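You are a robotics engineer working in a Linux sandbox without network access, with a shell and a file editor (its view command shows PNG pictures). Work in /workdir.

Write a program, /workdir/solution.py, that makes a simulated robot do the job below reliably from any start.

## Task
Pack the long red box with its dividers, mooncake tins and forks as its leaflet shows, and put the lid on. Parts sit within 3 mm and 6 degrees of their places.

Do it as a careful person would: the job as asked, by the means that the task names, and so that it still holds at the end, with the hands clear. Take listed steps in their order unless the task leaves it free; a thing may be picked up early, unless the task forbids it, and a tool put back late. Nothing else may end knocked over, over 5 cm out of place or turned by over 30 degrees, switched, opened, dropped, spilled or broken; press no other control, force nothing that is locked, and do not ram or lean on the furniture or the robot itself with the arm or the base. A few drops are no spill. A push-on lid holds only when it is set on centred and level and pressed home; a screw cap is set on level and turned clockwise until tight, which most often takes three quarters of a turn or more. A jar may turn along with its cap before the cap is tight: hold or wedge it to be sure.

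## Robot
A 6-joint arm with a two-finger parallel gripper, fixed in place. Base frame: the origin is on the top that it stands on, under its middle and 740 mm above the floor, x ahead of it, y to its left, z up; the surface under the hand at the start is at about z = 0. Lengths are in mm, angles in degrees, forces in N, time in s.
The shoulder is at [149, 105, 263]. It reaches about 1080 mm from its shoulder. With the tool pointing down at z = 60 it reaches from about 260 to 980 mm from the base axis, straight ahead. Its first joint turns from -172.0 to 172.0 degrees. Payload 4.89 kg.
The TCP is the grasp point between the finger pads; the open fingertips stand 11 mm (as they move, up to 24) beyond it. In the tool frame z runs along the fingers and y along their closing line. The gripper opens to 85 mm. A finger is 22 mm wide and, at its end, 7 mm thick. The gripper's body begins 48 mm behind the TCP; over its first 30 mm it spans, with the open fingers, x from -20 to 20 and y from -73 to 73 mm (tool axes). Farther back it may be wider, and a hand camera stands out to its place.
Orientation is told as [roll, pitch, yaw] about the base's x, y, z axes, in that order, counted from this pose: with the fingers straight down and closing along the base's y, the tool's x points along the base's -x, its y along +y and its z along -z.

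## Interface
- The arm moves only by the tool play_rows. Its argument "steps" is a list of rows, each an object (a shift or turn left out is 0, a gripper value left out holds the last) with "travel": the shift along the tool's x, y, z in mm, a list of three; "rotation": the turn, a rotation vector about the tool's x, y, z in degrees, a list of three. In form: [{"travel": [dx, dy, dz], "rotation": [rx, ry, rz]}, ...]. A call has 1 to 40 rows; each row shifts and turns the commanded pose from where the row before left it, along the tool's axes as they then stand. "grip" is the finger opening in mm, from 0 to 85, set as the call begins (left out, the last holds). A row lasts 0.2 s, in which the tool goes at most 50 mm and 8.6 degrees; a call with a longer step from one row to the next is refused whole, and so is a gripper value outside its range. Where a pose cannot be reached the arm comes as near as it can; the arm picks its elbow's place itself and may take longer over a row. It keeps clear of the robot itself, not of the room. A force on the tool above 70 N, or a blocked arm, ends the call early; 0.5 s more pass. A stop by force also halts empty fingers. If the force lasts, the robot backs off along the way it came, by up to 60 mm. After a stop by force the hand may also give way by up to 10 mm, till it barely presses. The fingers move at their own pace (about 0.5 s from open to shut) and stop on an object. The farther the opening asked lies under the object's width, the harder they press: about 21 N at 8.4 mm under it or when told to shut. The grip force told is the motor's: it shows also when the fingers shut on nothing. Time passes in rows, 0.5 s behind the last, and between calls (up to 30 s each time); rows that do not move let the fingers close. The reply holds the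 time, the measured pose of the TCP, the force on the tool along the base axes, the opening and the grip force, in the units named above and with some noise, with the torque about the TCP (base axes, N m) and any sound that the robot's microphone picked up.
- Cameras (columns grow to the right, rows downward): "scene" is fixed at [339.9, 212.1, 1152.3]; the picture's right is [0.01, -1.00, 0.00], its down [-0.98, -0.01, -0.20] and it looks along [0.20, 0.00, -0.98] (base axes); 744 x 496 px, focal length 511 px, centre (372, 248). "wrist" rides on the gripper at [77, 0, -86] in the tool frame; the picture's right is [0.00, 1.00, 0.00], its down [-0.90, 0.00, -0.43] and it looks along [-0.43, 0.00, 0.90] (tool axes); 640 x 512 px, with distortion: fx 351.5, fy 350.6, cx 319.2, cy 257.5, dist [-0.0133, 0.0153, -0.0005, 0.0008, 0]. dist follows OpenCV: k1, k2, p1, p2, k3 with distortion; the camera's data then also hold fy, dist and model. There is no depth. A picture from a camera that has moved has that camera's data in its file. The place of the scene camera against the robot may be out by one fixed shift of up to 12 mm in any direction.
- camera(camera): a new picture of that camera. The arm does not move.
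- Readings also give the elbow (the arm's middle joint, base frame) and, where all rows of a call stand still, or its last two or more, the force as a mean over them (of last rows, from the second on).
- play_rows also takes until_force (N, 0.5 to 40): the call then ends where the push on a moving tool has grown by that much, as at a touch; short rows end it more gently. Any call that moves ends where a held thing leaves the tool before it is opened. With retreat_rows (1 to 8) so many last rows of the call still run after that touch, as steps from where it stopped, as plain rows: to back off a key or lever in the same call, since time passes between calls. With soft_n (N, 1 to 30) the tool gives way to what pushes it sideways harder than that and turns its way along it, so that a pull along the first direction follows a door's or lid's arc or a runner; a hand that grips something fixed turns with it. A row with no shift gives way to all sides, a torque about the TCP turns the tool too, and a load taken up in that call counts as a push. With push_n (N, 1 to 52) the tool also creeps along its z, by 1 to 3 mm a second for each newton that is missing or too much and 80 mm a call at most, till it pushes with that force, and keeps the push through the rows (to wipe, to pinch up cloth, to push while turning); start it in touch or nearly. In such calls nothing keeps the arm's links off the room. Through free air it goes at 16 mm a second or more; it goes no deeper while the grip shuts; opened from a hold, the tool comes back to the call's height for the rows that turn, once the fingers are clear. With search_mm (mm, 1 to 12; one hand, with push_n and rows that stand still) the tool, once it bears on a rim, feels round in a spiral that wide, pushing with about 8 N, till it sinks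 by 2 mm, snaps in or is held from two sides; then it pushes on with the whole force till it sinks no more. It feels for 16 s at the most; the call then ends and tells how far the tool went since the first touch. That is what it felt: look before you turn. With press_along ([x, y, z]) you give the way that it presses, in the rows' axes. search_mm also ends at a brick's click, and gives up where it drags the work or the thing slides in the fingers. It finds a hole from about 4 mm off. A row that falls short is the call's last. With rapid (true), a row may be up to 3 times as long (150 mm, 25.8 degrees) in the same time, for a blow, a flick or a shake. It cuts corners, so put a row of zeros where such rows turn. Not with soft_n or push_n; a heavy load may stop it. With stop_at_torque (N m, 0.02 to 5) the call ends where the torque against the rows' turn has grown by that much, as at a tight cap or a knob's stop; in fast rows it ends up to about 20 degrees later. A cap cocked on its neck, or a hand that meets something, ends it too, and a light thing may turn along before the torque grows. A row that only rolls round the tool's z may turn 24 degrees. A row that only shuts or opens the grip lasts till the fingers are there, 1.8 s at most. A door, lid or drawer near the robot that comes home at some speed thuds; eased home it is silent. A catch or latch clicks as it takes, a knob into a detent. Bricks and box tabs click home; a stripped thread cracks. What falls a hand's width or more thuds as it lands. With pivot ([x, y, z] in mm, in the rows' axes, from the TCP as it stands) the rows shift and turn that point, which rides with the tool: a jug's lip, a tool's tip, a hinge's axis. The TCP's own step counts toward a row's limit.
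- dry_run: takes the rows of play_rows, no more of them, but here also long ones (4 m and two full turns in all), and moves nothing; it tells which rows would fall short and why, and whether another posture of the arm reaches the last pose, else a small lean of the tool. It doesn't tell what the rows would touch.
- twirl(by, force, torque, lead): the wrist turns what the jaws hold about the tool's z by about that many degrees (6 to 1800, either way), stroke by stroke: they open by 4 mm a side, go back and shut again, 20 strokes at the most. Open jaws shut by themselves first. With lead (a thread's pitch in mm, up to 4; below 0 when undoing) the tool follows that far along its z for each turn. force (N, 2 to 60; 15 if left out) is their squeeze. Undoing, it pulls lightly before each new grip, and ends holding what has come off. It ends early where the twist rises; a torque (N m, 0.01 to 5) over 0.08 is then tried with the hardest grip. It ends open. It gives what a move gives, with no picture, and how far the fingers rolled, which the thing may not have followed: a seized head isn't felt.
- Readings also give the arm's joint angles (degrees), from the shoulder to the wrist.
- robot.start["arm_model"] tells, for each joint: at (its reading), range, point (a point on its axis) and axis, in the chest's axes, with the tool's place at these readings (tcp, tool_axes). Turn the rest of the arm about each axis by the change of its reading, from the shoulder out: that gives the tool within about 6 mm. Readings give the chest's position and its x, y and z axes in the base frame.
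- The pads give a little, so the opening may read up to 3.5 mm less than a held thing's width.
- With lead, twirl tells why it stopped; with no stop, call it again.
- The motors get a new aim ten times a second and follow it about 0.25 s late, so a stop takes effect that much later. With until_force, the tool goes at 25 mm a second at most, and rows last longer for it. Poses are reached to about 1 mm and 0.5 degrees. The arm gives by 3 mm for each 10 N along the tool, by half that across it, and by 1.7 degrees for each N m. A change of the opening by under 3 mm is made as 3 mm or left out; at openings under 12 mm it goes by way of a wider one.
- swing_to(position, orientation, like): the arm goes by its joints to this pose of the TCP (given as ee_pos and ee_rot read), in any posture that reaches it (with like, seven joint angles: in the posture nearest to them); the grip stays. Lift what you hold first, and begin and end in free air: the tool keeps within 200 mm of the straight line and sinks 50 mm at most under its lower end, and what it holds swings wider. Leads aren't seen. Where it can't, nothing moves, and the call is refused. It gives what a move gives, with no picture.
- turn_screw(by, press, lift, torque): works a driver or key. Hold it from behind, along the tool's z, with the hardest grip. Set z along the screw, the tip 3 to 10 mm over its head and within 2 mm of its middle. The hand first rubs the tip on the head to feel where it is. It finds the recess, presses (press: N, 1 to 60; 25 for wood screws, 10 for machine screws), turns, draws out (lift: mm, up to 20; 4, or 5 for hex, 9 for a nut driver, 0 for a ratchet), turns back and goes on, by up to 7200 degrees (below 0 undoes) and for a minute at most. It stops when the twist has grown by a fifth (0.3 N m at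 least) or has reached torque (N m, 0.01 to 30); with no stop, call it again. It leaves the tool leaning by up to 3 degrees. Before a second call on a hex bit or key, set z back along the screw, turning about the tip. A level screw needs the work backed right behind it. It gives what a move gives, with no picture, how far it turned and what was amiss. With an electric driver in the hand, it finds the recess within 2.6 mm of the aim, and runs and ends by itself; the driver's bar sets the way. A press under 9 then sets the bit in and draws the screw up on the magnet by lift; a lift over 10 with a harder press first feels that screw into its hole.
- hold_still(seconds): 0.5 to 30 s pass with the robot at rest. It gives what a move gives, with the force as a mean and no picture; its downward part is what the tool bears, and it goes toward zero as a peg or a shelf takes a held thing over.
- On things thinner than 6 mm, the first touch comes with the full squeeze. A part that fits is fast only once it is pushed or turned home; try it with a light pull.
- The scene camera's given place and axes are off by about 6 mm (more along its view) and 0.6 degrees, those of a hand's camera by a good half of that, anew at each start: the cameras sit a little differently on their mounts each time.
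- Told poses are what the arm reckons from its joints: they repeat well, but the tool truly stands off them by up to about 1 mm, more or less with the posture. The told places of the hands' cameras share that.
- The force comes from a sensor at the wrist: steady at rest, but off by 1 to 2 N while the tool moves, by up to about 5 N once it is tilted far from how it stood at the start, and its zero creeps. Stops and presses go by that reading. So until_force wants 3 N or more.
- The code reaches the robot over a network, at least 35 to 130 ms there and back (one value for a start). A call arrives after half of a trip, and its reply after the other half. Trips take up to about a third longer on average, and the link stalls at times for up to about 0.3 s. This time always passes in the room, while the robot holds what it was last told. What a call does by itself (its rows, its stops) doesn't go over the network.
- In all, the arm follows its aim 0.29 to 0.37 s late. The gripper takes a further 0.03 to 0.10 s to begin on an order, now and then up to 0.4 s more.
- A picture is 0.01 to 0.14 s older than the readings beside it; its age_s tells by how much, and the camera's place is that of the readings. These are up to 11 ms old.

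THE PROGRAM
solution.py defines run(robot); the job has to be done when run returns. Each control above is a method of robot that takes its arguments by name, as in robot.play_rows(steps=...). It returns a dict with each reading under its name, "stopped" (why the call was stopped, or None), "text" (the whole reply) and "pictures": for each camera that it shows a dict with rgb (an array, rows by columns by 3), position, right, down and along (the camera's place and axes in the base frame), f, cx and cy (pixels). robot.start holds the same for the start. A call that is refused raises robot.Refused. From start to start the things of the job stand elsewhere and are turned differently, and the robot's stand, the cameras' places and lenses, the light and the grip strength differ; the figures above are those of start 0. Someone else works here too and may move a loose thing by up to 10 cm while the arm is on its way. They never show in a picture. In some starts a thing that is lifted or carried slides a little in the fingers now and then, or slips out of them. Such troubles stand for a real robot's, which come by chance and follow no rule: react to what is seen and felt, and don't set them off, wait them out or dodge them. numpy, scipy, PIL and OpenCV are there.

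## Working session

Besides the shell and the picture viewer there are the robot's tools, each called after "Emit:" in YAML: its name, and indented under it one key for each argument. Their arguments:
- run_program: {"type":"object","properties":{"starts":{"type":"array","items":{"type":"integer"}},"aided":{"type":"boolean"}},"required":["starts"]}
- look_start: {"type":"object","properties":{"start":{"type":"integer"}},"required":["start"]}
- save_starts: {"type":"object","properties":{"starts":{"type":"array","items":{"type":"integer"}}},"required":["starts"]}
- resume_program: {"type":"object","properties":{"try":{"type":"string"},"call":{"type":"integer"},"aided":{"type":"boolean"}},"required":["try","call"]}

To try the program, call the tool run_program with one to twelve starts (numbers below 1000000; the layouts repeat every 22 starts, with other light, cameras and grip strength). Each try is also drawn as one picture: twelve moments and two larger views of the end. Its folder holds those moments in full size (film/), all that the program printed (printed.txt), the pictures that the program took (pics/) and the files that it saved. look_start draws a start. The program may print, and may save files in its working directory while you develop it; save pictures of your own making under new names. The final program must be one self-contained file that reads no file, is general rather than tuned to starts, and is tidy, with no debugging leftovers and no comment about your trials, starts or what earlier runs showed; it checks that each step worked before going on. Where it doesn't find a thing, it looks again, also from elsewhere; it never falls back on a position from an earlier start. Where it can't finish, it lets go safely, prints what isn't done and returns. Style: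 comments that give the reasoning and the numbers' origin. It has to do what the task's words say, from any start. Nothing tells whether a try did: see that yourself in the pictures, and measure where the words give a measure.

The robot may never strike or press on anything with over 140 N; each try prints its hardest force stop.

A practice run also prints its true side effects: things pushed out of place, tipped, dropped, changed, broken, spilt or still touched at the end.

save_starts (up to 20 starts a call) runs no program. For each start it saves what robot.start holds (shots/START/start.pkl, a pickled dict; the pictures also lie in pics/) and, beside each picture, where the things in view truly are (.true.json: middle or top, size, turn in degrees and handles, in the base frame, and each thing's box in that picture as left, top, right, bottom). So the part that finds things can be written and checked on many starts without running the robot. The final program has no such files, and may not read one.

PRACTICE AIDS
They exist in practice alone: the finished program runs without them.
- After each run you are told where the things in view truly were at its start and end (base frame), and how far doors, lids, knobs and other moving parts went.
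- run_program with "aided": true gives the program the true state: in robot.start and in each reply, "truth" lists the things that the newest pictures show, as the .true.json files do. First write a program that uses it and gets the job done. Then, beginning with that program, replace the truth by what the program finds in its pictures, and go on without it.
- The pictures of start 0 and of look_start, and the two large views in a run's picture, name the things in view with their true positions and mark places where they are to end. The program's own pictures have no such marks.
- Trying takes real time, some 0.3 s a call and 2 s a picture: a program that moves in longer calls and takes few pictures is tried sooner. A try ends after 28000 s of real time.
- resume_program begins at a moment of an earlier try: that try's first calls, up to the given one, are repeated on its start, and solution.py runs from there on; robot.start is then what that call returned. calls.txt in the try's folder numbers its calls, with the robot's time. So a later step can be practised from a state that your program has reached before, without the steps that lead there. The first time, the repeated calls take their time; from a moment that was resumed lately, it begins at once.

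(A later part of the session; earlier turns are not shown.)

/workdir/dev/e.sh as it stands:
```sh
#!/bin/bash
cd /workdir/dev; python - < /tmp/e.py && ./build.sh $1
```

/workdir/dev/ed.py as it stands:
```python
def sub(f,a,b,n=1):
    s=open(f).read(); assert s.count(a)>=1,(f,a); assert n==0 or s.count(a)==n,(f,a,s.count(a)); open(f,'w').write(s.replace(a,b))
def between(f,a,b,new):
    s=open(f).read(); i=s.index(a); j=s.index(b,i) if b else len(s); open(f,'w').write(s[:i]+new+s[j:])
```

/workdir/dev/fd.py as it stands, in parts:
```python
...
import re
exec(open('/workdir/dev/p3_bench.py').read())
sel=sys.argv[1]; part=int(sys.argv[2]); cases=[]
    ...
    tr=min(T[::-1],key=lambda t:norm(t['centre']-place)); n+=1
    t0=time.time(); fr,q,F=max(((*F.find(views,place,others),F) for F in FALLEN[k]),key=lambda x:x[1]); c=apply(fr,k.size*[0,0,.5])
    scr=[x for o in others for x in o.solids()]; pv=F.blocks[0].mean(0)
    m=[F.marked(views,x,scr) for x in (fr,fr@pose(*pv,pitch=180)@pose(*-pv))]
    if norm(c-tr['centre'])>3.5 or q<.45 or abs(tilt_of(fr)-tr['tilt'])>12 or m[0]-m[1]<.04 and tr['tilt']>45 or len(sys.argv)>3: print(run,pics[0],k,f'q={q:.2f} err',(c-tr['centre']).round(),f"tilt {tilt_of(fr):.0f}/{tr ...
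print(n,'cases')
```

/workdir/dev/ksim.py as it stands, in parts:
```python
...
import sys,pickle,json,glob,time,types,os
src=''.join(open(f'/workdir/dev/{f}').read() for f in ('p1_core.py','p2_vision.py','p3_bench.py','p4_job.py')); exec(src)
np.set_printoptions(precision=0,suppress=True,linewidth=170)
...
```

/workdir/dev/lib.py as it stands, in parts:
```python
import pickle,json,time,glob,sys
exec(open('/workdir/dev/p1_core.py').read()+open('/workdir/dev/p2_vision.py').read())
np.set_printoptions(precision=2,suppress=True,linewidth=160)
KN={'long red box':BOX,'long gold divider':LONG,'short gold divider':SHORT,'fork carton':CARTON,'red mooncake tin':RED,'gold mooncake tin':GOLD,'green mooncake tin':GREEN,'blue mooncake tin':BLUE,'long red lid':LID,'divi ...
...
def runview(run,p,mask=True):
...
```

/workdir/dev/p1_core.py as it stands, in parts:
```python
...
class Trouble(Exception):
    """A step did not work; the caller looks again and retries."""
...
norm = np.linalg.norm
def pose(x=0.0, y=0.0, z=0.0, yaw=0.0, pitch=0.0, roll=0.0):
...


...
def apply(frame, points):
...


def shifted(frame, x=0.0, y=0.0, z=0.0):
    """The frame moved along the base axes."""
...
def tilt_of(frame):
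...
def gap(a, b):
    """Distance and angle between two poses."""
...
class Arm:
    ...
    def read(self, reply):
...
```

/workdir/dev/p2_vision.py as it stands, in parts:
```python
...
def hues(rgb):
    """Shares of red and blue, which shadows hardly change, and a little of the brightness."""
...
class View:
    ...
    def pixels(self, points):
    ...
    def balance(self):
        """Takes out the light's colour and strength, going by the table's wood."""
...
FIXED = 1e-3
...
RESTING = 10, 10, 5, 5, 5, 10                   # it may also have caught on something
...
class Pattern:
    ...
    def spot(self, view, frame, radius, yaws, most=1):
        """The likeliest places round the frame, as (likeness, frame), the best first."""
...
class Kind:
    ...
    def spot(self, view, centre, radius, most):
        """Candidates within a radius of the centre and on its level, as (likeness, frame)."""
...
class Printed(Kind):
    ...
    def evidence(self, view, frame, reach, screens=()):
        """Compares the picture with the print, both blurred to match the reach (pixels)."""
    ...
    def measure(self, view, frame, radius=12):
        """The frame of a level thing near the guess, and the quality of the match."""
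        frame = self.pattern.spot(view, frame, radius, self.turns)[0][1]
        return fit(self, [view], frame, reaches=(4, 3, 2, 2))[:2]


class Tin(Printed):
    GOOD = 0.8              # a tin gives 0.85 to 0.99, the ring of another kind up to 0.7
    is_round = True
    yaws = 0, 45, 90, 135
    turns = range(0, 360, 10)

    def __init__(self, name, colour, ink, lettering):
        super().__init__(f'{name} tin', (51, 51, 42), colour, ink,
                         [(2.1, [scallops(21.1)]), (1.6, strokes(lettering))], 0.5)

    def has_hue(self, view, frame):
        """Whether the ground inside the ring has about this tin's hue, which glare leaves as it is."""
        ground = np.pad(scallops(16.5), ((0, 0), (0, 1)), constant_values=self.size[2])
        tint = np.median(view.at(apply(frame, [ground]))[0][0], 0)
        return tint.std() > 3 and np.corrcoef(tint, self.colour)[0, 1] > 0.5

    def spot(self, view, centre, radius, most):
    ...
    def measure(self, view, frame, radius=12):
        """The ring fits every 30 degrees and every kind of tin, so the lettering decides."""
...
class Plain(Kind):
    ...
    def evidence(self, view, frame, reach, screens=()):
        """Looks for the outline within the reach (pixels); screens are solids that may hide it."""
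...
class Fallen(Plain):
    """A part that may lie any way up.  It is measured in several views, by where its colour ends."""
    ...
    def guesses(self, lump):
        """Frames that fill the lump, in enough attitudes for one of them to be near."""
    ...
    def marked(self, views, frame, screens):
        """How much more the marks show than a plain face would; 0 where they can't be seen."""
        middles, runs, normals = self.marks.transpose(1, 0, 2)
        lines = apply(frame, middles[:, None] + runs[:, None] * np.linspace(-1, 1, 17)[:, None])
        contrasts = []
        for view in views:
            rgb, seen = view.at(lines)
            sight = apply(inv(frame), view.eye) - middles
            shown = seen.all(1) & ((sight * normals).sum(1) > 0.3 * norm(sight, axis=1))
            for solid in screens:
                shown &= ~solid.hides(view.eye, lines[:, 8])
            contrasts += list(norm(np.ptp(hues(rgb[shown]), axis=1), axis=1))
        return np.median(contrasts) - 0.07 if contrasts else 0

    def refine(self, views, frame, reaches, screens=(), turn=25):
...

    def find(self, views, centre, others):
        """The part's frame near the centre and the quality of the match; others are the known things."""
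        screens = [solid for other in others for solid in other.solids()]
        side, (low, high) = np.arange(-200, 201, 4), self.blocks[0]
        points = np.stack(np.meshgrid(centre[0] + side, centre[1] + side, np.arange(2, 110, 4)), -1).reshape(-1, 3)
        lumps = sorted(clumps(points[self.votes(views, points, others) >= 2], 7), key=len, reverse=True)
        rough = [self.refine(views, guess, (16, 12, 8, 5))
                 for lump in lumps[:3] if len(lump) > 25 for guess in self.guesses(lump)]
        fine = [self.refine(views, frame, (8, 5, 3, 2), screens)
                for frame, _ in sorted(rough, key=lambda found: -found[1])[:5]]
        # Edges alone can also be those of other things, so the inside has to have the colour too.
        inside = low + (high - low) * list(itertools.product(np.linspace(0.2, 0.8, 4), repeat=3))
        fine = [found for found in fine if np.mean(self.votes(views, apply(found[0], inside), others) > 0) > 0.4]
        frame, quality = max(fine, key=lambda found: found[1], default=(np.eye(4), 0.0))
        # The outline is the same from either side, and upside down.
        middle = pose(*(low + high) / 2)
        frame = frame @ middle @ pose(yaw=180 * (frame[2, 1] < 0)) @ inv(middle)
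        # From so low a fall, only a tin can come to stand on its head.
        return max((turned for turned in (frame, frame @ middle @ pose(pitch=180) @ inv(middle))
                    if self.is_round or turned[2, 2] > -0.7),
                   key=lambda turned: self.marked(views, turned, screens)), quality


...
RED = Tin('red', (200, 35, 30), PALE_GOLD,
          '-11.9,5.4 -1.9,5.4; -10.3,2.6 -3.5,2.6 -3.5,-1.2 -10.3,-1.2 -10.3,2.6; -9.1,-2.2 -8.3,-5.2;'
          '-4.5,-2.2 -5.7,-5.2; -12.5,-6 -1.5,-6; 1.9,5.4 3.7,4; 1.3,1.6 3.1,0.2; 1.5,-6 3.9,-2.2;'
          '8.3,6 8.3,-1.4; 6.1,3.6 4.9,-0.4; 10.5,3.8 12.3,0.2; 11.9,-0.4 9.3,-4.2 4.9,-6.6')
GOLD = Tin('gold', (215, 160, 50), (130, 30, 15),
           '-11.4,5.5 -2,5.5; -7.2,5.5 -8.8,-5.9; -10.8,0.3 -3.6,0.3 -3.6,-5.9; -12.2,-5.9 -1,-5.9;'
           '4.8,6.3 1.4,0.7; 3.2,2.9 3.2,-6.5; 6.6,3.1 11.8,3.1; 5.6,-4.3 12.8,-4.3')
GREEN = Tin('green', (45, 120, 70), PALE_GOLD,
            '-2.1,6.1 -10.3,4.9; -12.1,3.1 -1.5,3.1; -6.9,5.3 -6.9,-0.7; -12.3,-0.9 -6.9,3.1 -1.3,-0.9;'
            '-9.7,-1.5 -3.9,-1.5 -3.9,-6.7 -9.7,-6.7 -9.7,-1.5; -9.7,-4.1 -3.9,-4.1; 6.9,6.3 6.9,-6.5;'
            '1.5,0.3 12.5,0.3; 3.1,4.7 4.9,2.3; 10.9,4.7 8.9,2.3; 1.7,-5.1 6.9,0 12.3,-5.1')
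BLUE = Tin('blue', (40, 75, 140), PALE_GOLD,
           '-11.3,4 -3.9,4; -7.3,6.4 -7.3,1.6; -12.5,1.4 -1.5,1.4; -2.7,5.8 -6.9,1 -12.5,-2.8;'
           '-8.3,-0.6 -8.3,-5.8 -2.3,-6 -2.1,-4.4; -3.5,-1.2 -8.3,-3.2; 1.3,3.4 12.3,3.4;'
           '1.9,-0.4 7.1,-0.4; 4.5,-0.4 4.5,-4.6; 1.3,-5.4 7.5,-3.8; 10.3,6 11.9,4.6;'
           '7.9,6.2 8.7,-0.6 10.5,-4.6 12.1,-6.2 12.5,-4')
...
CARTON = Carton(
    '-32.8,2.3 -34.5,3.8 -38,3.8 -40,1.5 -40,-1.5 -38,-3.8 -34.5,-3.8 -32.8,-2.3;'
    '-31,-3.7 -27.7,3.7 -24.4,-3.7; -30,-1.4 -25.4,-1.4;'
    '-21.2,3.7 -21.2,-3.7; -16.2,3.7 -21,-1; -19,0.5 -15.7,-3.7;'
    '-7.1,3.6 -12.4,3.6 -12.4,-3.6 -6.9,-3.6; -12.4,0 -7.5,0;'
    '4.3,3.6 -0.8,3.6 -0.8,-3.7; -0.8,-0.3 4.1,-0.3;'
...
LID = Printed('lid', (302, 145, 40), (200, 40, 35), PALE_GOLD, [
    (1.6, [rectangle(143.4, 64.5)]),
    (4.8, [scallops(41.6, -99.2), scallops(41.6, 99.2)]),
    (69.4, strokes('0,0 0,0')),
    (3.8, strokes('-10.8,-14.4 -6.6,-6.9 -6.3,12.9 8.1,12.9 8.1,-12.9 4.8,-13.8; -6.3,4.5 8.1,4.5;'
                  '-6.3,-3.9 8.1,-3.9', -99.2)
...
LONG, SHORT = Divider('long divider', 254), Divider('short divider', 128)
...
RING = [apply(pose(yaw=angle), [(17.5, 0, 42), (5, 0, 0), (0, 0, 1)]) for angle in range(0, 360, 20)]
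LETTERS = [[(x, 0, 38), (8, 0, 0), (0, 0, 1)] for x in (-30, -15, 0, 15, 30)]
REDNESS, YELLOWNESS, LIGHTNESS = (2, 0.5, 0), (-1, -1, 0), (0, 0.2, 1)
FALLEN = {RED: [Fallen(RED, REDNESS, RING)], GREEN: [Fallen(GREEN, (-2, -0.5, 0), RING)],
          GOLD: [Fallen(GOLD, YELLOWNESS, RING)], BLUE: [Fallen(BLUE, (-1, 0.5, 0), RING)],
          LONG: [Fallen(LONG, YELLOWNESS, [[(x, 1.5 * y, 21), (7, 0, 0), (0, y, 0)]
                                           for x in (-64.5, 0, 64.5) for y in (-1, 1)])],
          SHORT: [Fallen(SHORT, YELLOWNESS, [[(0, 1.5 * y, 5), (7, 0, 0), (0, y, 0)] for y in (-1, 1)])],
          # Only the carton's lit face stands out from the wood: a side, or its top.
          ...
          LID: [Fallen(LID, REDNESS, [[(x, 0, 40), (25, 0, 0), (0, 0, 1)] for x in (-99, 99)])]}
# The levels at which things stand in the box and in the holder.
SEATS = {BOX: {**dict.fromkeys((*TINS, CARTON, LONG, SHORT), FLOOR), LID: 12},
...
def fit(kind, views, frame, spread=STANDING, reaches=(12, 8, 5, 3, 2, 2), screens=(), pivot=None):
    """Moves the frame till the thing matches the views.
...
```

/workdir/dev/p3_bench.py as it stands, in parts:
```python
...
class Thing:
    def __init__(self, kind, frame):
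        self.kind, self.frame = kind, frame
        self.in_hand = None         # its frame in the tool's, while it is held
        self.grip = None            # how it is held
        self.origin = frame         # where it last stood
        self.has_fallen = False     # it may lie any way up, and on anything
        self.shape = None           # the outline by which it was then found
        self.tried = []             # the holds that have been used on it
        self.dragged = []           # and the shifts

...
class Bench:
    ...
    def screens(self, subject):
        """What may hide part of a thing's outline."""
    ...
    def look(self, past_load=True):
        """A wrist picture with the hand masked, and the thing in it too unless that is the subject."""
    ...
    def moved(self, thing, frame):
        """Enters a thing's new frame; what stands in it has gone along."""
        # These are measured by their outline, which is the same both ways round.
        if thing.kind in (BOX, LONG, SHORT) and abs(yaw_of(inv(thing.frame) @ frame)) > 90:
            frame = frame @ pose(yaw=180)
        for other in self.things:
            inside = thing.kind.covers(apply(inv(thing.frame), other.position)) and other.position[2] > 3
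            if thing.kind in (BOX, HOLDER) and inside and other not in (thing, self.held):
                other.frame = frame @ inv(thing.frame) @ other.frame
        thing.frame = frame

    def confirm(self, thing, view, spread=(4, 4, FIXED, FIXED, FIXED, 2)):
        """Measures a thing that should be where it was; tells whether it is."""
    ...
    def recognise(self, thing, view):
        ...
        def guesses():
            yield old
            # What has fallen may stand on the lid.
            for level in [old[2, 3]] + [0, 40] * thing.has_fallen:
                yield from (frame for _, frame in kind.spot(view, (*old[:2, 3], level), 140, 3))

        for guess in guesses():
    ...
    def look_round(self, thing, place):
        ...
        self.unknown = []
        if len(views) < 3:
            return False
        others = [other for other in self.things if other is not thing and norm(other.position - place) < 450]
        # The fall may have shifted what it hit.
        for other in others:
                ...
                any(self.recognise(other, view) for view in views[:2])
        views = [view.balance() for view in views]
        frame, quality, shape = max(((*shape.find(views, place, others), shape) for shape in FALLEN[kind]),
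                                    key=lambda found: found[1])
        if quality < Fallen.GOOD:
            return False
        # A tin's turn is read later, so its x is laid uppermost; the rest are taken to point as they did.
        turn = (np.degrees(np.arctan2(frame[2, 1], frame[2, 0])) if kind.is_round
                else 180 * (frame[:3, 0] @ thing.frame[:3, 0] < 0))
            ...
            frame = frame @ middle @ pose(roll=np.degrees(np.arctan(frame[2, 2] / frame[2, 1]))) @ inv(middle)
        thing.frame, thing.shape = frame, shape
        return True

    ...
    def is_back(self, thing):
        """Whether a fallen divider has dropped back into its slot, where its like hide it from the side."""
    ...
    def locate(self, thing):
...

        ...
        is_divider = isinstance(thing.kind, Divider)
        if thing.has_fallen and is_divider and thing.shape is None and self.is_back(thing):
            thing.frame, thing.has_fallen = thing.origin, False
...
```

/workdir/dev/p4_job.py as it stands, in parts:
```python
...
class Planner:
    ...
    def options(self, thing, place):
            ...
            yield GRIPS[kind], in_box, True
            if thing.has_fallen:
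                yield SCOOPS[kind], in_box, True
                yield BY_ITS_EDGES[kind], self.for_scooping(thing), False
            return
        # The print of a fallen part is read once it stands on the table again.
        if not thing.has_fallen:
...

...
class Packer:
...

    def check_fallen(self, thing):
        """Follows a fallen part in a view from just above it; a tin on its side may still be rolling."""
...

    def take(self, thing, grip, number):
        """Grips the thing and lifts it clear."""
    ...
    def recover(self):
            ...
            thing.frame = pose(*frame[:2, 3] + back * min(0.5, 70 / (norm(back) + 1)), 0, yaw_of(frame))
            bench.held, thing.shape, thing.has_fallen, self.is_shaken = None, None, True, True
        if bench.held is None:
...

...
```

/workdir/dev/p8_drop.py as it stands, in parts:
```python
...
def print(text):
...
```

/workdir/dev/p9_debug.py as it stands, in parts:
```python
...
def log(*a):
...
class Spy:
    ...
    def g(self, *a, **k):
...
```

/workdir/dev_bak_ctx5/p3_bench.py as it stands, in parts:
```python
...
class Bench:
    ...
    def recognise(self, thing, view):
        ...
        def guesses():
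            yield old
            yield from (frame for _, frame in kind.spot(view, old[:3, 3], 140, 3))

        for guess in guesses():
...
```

View /tmp/m.png

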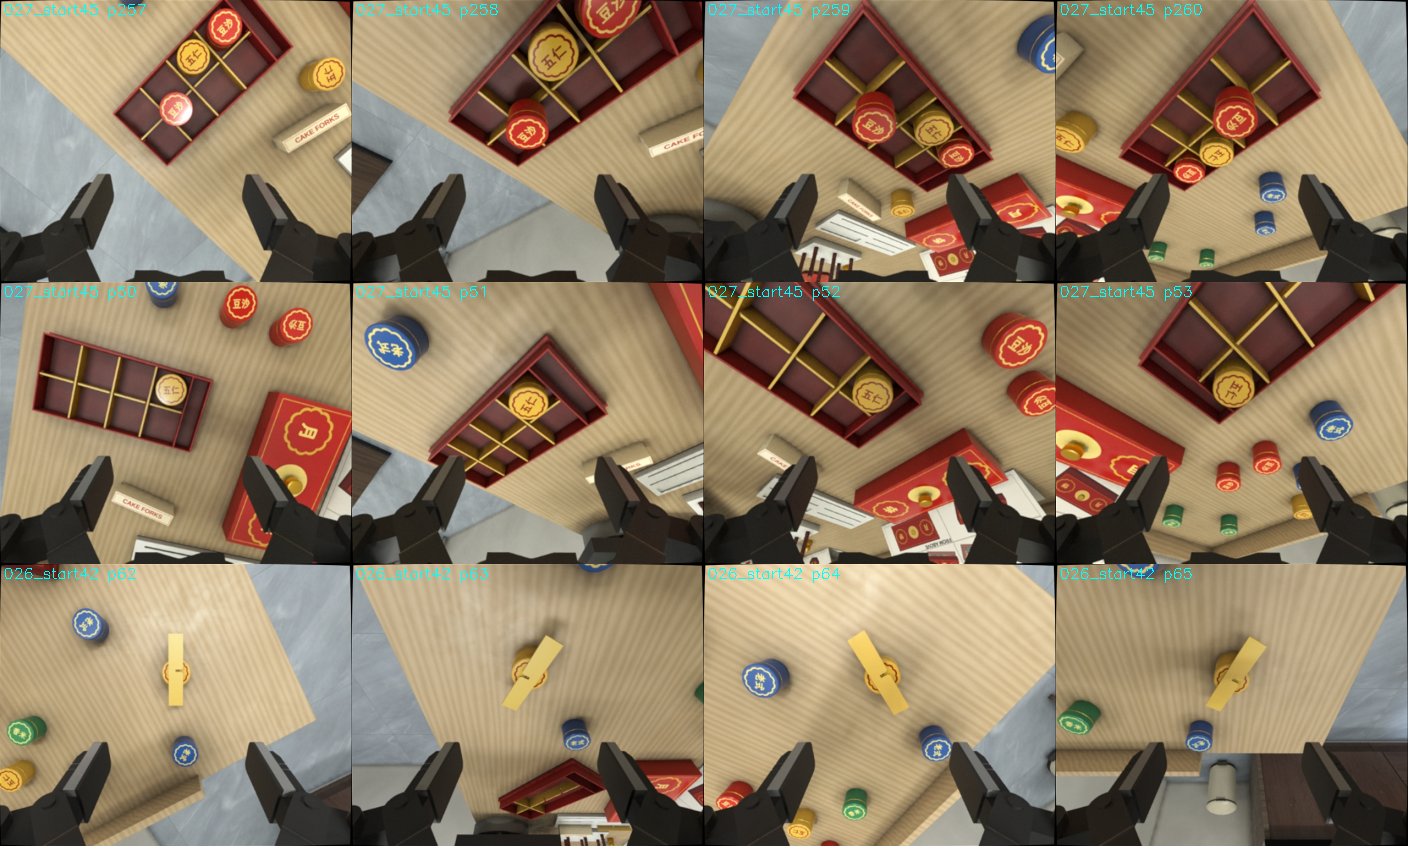

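```bash
cd /workdir/dev; cat > /tmp/e.py <<'EOF'
from ed import *
sub('p2_vision.py', """        return fit(self, [view], frame, reaches=(4, 3, 2, 2))[:2]

""", """        return fit(self, [view], frame, reaches=(4, 3, 2, 2))[:2]

    def afloat(self, views, centre):
        \"\"\"Frames of such things near the centre that show their print to the views, at any height.\"\"\"
        for view in views[:3]:
            for _, guess in self.spot(view, (*centre[:2], 20), 200, 3):
                frame, quality = self.measure(view, guess)
                if quality < 0.15:
                    continue
                frame = fit(self, [view], frame, (20, 20, 20, 8, 8, 10), (16, 12, 8, 5, 3))[0]
                # One view leaves the distance open.
                ray = apply(frame, (0, 0, self.size[2])) - view.eye
                frame = max((shifted(frame, *ray * step / ray[2]) for step in range(-30, 31, 3)),
                            key=lambda moved: sum(self.evidence(each, moved, 5)[3] for each in views))
                frame = fit(self, views, frame, (10, 10, 10, 20, 20, 10), (12, 8, 8, 5, 5, 3, 2))[0]
                if np.median([self.evidence(each, frame, 2)[3] for each in views]) > self.GOOD - 0.1:
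                    yield frame

""")
sub('p2_vision.py', "contrasts += list(norm(np.ptp(hues(rgb[shown]), axis=1), axis=1))", "contrasts += list(np.ptp(np.log(rgb[shown] + 15), axis=1).max(1))")
sub('p2_vision.py', "np.median(contrasts) - 0.07 if", "np.median(contrasts) - 0.2 if")
sub('p2_vision.py', """    def find(self, views, centre, others):
        \"\"\"The part's frame near the centre and the quality of the match; others are the known things.\"\"\"""",
"""    def find(self, views, centre, last, others):
        \"\"\"The part's frame near the centre or its last frame, and the quality of the match.\"\"\"""")
sub('p2_vision.py', """        rough = [self.refine(views, guess, (16, 12, 8, 5))
                 for lump in lumps[:3] if len(lump) > 25 for guess in self.guesses(lump)]
""", """        guesses = [guess for lump in lumps[:3] if len(lump) > 25 for guess in self.guesses(lump)]
        rough = [self.refine(views, guess, (16, 12, 8, 5)) for guess in guesses + [last]]
""")
sub('p3_bench.py', """        views = [view.balance() for view in views]
        frame, quality, shape = max(((*shape.find(views, place, others), shape) for shape in FALLEN[kind]),
                                    key=lambda found: found[1])
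        if quality < Fallen.GOOD:
            return False
""", """        for frame in kind.afloat(views, place) if isinstance(kind, Printed) else ():
            if not any(other.kind is kind and gap(other.frame, frame)[0] < 20 for other in others):
                thing.frame = frame
                return True
        frame, quality = FALLEN[kind].find([view.balance() for view in views], place, thing.frame, others)
        if quality < Fallen.GOOD:
            return False
""")
sub('p3_bench.py', "thing.frame, thing.shape = frame, shape", "thing.frame = frame")
sub('p3_bench.py', """        self.shape = None           # the outline by which it was then found
""", "")
sub('p3_bench.py', "if thing.has_fallen and is_divider and thing.shape is None and self.is_back(thing):", "if thing.has_fallen and is_divider and tilt_of(thing.frame) == 0 and self.is_back(thing):")
sub('p4_job.py', "bench.held, thing.shape, thing.has_fallen, self.is_shaken = None, None, True, True", "bench.held, thing.has_fallen, self.is_shaken = None, True, True")
sub('p3_bench.py', """            # What has fallen may stand on the lid.
            for level in [old[2, 3]] + [0, 40] * thing.has_fallen:
                yield from (frame for _, frame in kind.spot(view, (*old[:2, 3], level), 140, 3))
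""", """            yield from (frame for _, frame in kind.spot(view, old[:3, 3], 140, 3))
""")
between('p2_vision.py', "FALLEN = {RED:", "# The levels at which", '''FALLEN = {RED: Fallen(RED, REDNESS, RING), GREEN: Fallen(GREEN, (-2, -0.5, 0), RING),
          GOLD: Fallen(GOLD, YELLOWNESS, RING), BLUE: Fallen(BLUE, (-1, 0.5, 0), RING),
          LONG: Fallen(LONG, YELLOWNESS, [[(x, 1.5 * y, 21), (7, 0, 0), (0, y, 0)]
                                          for x in (-64.5, 0, 64.5) for y in (-1, 1)]),
          SHORT: Fallen(SHORT, YELLOWNESS, [[(0, 1.5 * y, 5), (7, 0, 0), (0, y, 0)] for y in (-1, 1)]),
          # Only the side that a fallen carton turns to the light stands out from the wood.
          CARTON: Fallen(CARTON, LIGHTNESS, LETTERS, [[(-61, 11, 0), (61, 12, 38)]]),
          LID: Fallen(LID, REDNESS, [[(x, 0, 40), (25, 0, 0), (0, 0, 1)] for x in (-99, 99)])}
''')
between('p4_job.py', "    def check_fallen(self, thing):", "    def take(", '''    def follow(self, tin):
        """Measures a tin on its side once more from just above it, as it may still have been rolling."""
        frame, quality = FALLEN[tin.kind].refine([self.bench.look().balance()], tin.frame, (16, 12, 8, 5, 3, 2),
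                                                 self.bench.screens(tin), FIXED)
        shift = (frame - tin.frame)[:2, 3]
        if quality > Fallen.GOOD and norm(shift) > 3:
            tin.frame = shifted(tin.frame, *shift)

''')
sub('p4_job.py', """        if thing.has_fallen:
            self.check_fallen(thing)
        elif not bench.confirm(thing, bench.look()):
            raise Trouble(f'the {thing.kind} is not where it was')
""", """        if not thing.has_fallen and not bench.confirm(thing, bench.look()):
            raise Trouble(f'the {thing.kind} is not where it was')
        if thing.kind.is_round and abs(thing.frame[2, 2]) < 0.3:
            self.follow(thing)
""")
s=open('fd.py').read()
s=s.replace("t0=time.time(); fr,q,F=max(((*F.find(views,place,others),F) for F in FALLEN[k]),key=lambda x:x[1]); c=","""t0=time.time(); F=FALLEN[k]; raw=[runview(run,p)[0] for p in pics]
    fr=next((x for x in (k.afloat(raw,place) if isinstance(k,Printed) else ()) if not any(o.kind is k and gap(o.frame,x)[0]<20 for o in others)),None); q=2
    if fr is None: fr,q=F.find(views,place,s['things'][i][1],others)
    c=""").replace("m[0]-m[1]<.04 and","m[0]-m[1]<.15 and").replace("or len(sys.argv)>3","or q<2 and tr['tilt']<30 and isinstance(k,Printed) or len(sys.argv)>3")
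open('fd.py','w').write(s)
EOF
./e.sh; (timeout 570 python fd.py '02[67]' 0 > /tmp/k1 2>&1 & timeout 570 python fd.py '02[67]' 1 > /tmp/k2 2>&1; wait); cat /tmp/k1 /tmp/k2 | cut -c1-160
```

```text
2389 ../solution.py
027_start45 50 gold tin q=0.43 err [-4. -0. 10.] tilt 39/0 marks 0.45 0.00 8s
027_start45 68 gold tin q=0.65 err [0. 0. 0.] tilt 88/90 marks 0.00 -0.05 7s
027_start45 80 gold tin q=0.69 err [ 1.  0. -1.] tilt 89/90 marks 0.10 0.00 8s
027_start45 363 gold tin q=0.69 err [ 0. -0. -1.] tilt 90/90 marks 0.07 0.00 8s
027_start46 223 gold tin q=0.73 err [ 0. -0.  1.] tilt 1/0 marks 0.75 0.00 9s
027_start47 59 gold tin q=0.79 err [-0.  1.  1.] tilt 1/0 marks 0.54 0.00 7s
027_start47 116 blue tin q=0.62 err [ 0.  1. -1.] tilt 85/90 marks 0.00 -0.07 4s
027_start48 75 gold tin q=0.75 err [ 0. -0. -1.] tilt 91/90 marks 0.00 -0.05 7s
32 cases
027_start45 56 gold tin q=0.72 err [1. 0. 2.] tilt 1/0 marks 0.53 0.00 8s
027_start45 74 gold tin q=0.75 err [0. 0. 1.] tilt 1/0 marks 0.55 0.00 7s
027_start46 199 gold tin q=0.74 err [-0.  0. -1.] tilt 88/90 marks 0.00 -0.11 8s
027_start47 153 green tin q=0.60 err [ 0. -0. -0.] tilt 2/0 marks 0.80 0.00 5s
027_start48 57 gold tin q=0.82 err [-0. -0.  0.] tilt 1/0 marks 0.72 0.00 8s
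027_start48 81 gold tin q=0.75 err [ 0. -0.  1.] tilt 1/0 marks 0.71 0.00 6s
33 cases
```

```bash
cd /workdir/dev; cat > /tmp/a.py <<'EOF'
from lib import *
exec(open('/workdir/dev/p3_bench.py').read())
for run,p,k in (('027_start45',50,GOLD),('027_start45',56,GOLD),('027_start48',81,GOLD),('027_start47',153,GREEN),('027_start45',257,RED)):
    vs=[runview(run,q) for q in range(p,p+5)]; views=[v for v,_ in vs]
    tr=min((t for t in vs[0][1]['truth'] if KN.get(t['name']) is k),key=lambda t:norm(views[0].pixels(np.array(t['centre'],float))-(320,190)))
    fr=pose(*tr['centre'],tr['yaw'])@pose(z=-21)
    f2=fit(k,views,fr,RESTING,(5,3,2))[0]
    print(run,p,tr['centre'],[f'{k.evidence(v,f2,2)[3]:.2f}' for v in views])
    for v in views[:3]:
        print('   ',[(f'{l:.2f}',(g[:3,3]-fr[:3,3]).round(),f'{k.measure(v,g)[1]:.2f}') for l,g in k.spot(v,(*fr[:2,3],20),200,3)][:2])
EOF
python - < /tmp/a.py
```

```text
027_start45 50 [564.0, 295.0, 27.0] ['0.92', '0.96', '0.96', '0.97', '0.97']
    [('0.32', array([-92., 168.,  14.]), '0.38'), ('0.30', array([ -94., -101.,   14.]), '0.32')]
    [('0.27', array([-83., 131.,  14.]), '0.31'), ('0.25', array([ 20., -20.,  14.]), '0.21')]
    [('0.31', array([178.,  24.,  14.]), '0.27'), ('0.29', array([200.,   7.,  14.]), '0.28')]
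027_start45 56 [867.0, 136.0, 21.0] ['0.94', '0.96', '0.97', '0.97', '0.96']
    [('0.30', array([130.,  33.,  20.]), '0.34'), ('0.29', array([-119.,  130.,   20.]), '0.32')]
    [('0.34', array([-60., 135.,  20.]), '0.31'), ('0.28', array([ -63., -137.,   20.]), '0.29')]
    [('0.31', array([-64., 150.,  20.]), '0.24'), ('0.29', array([-19.,  75.,  20.]), '0.28')]
027_start48 81 [746.0, -164.0, 21.0] ['0.97', '0.94', '0.96', '0.96', '0.96']
    [('0.39', array([  40., -194.,   20.]), '0.67'), ('0.32', array([46., -1., 20.]), '0.33')]
    [('0.29', array([-65., -63.,  20.]), '0.24'), ('0.28', array([128.,  90.,  20.]), '0.30')]
    [('0.28', array([ 92., 111.,  20.]), '0.29'), ('0.27', array([-105., -100.,   20.]), '0.30')]
027_start47 153 [583.0, 243.0, 69.0] ['0.95', '0.96', '0.96', '0.97', '0.97']
    [('0.76', array([ 40., -38., -28.]), '0.82'), ('0.35', array([ -4.,  11., -28.]), '0.38')]
    [('0.66', array([ 49., -36., -28.]), '0.48'), ('0.25', array([ 70.,  -4., -28.]), '0.00')]
    [('0.54', array([ 40., -27., -28.]), '0.48')]
027_start45 257 [437.0, 371.0, 53.0] ['0.88', '0.97', '0.97', '0.98', '0.98']
    [('0.74', array([120., -72., -12.]), '0.83'), ('0.43', array([  0.,   0., -12.]), '0.80')]
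    [('0.49', array([ -9.,   0., -12.]), '0.60'), ('0.48', array([127., -71., -12.]), '0.73')]
    [('0.64', array([117., -62., -12.]), '0.62'), ('0.47', array([  0.,  -9., -12.]), '0.60')]
```

```bash
cd /workdir/dev; ls; wc -l p*.py
```

```text
an.py
an2.py
an3.py
base0.py
base1.py
build.sh
cl.py
d1.py
d2.py
d3.py
dr.py
drop.sh
e.sh
ed.py
ex1.py
ex2.py
ex3.py
ex4.py
ex5.py
ex6.py
fd.py
ksim.py
lg.sh
lib.py
ls.sh
m1.py
m2.py
m3.py
meas.py
mont.py
p1_core.py
p2_vision.py
p3_bench.py
p4_job.py
p8_drop.py
p8_old.py
p9_debug.py
rep.sh
short.py
st.py
sv.py
t1.py
t2.py
t3.py
t4.py
t5.py
t6.py
v1.py
v2.py
v3.py
v4.py
v5.py
v6.py
v7.py
   447 p1_core.py
   757 p2_vision.py
   474 p3_bench.py
   629 p4_job.py
    47 p8_drop.py
    55 p8_old.py
    82 p9_debug.py
  2491 total
```

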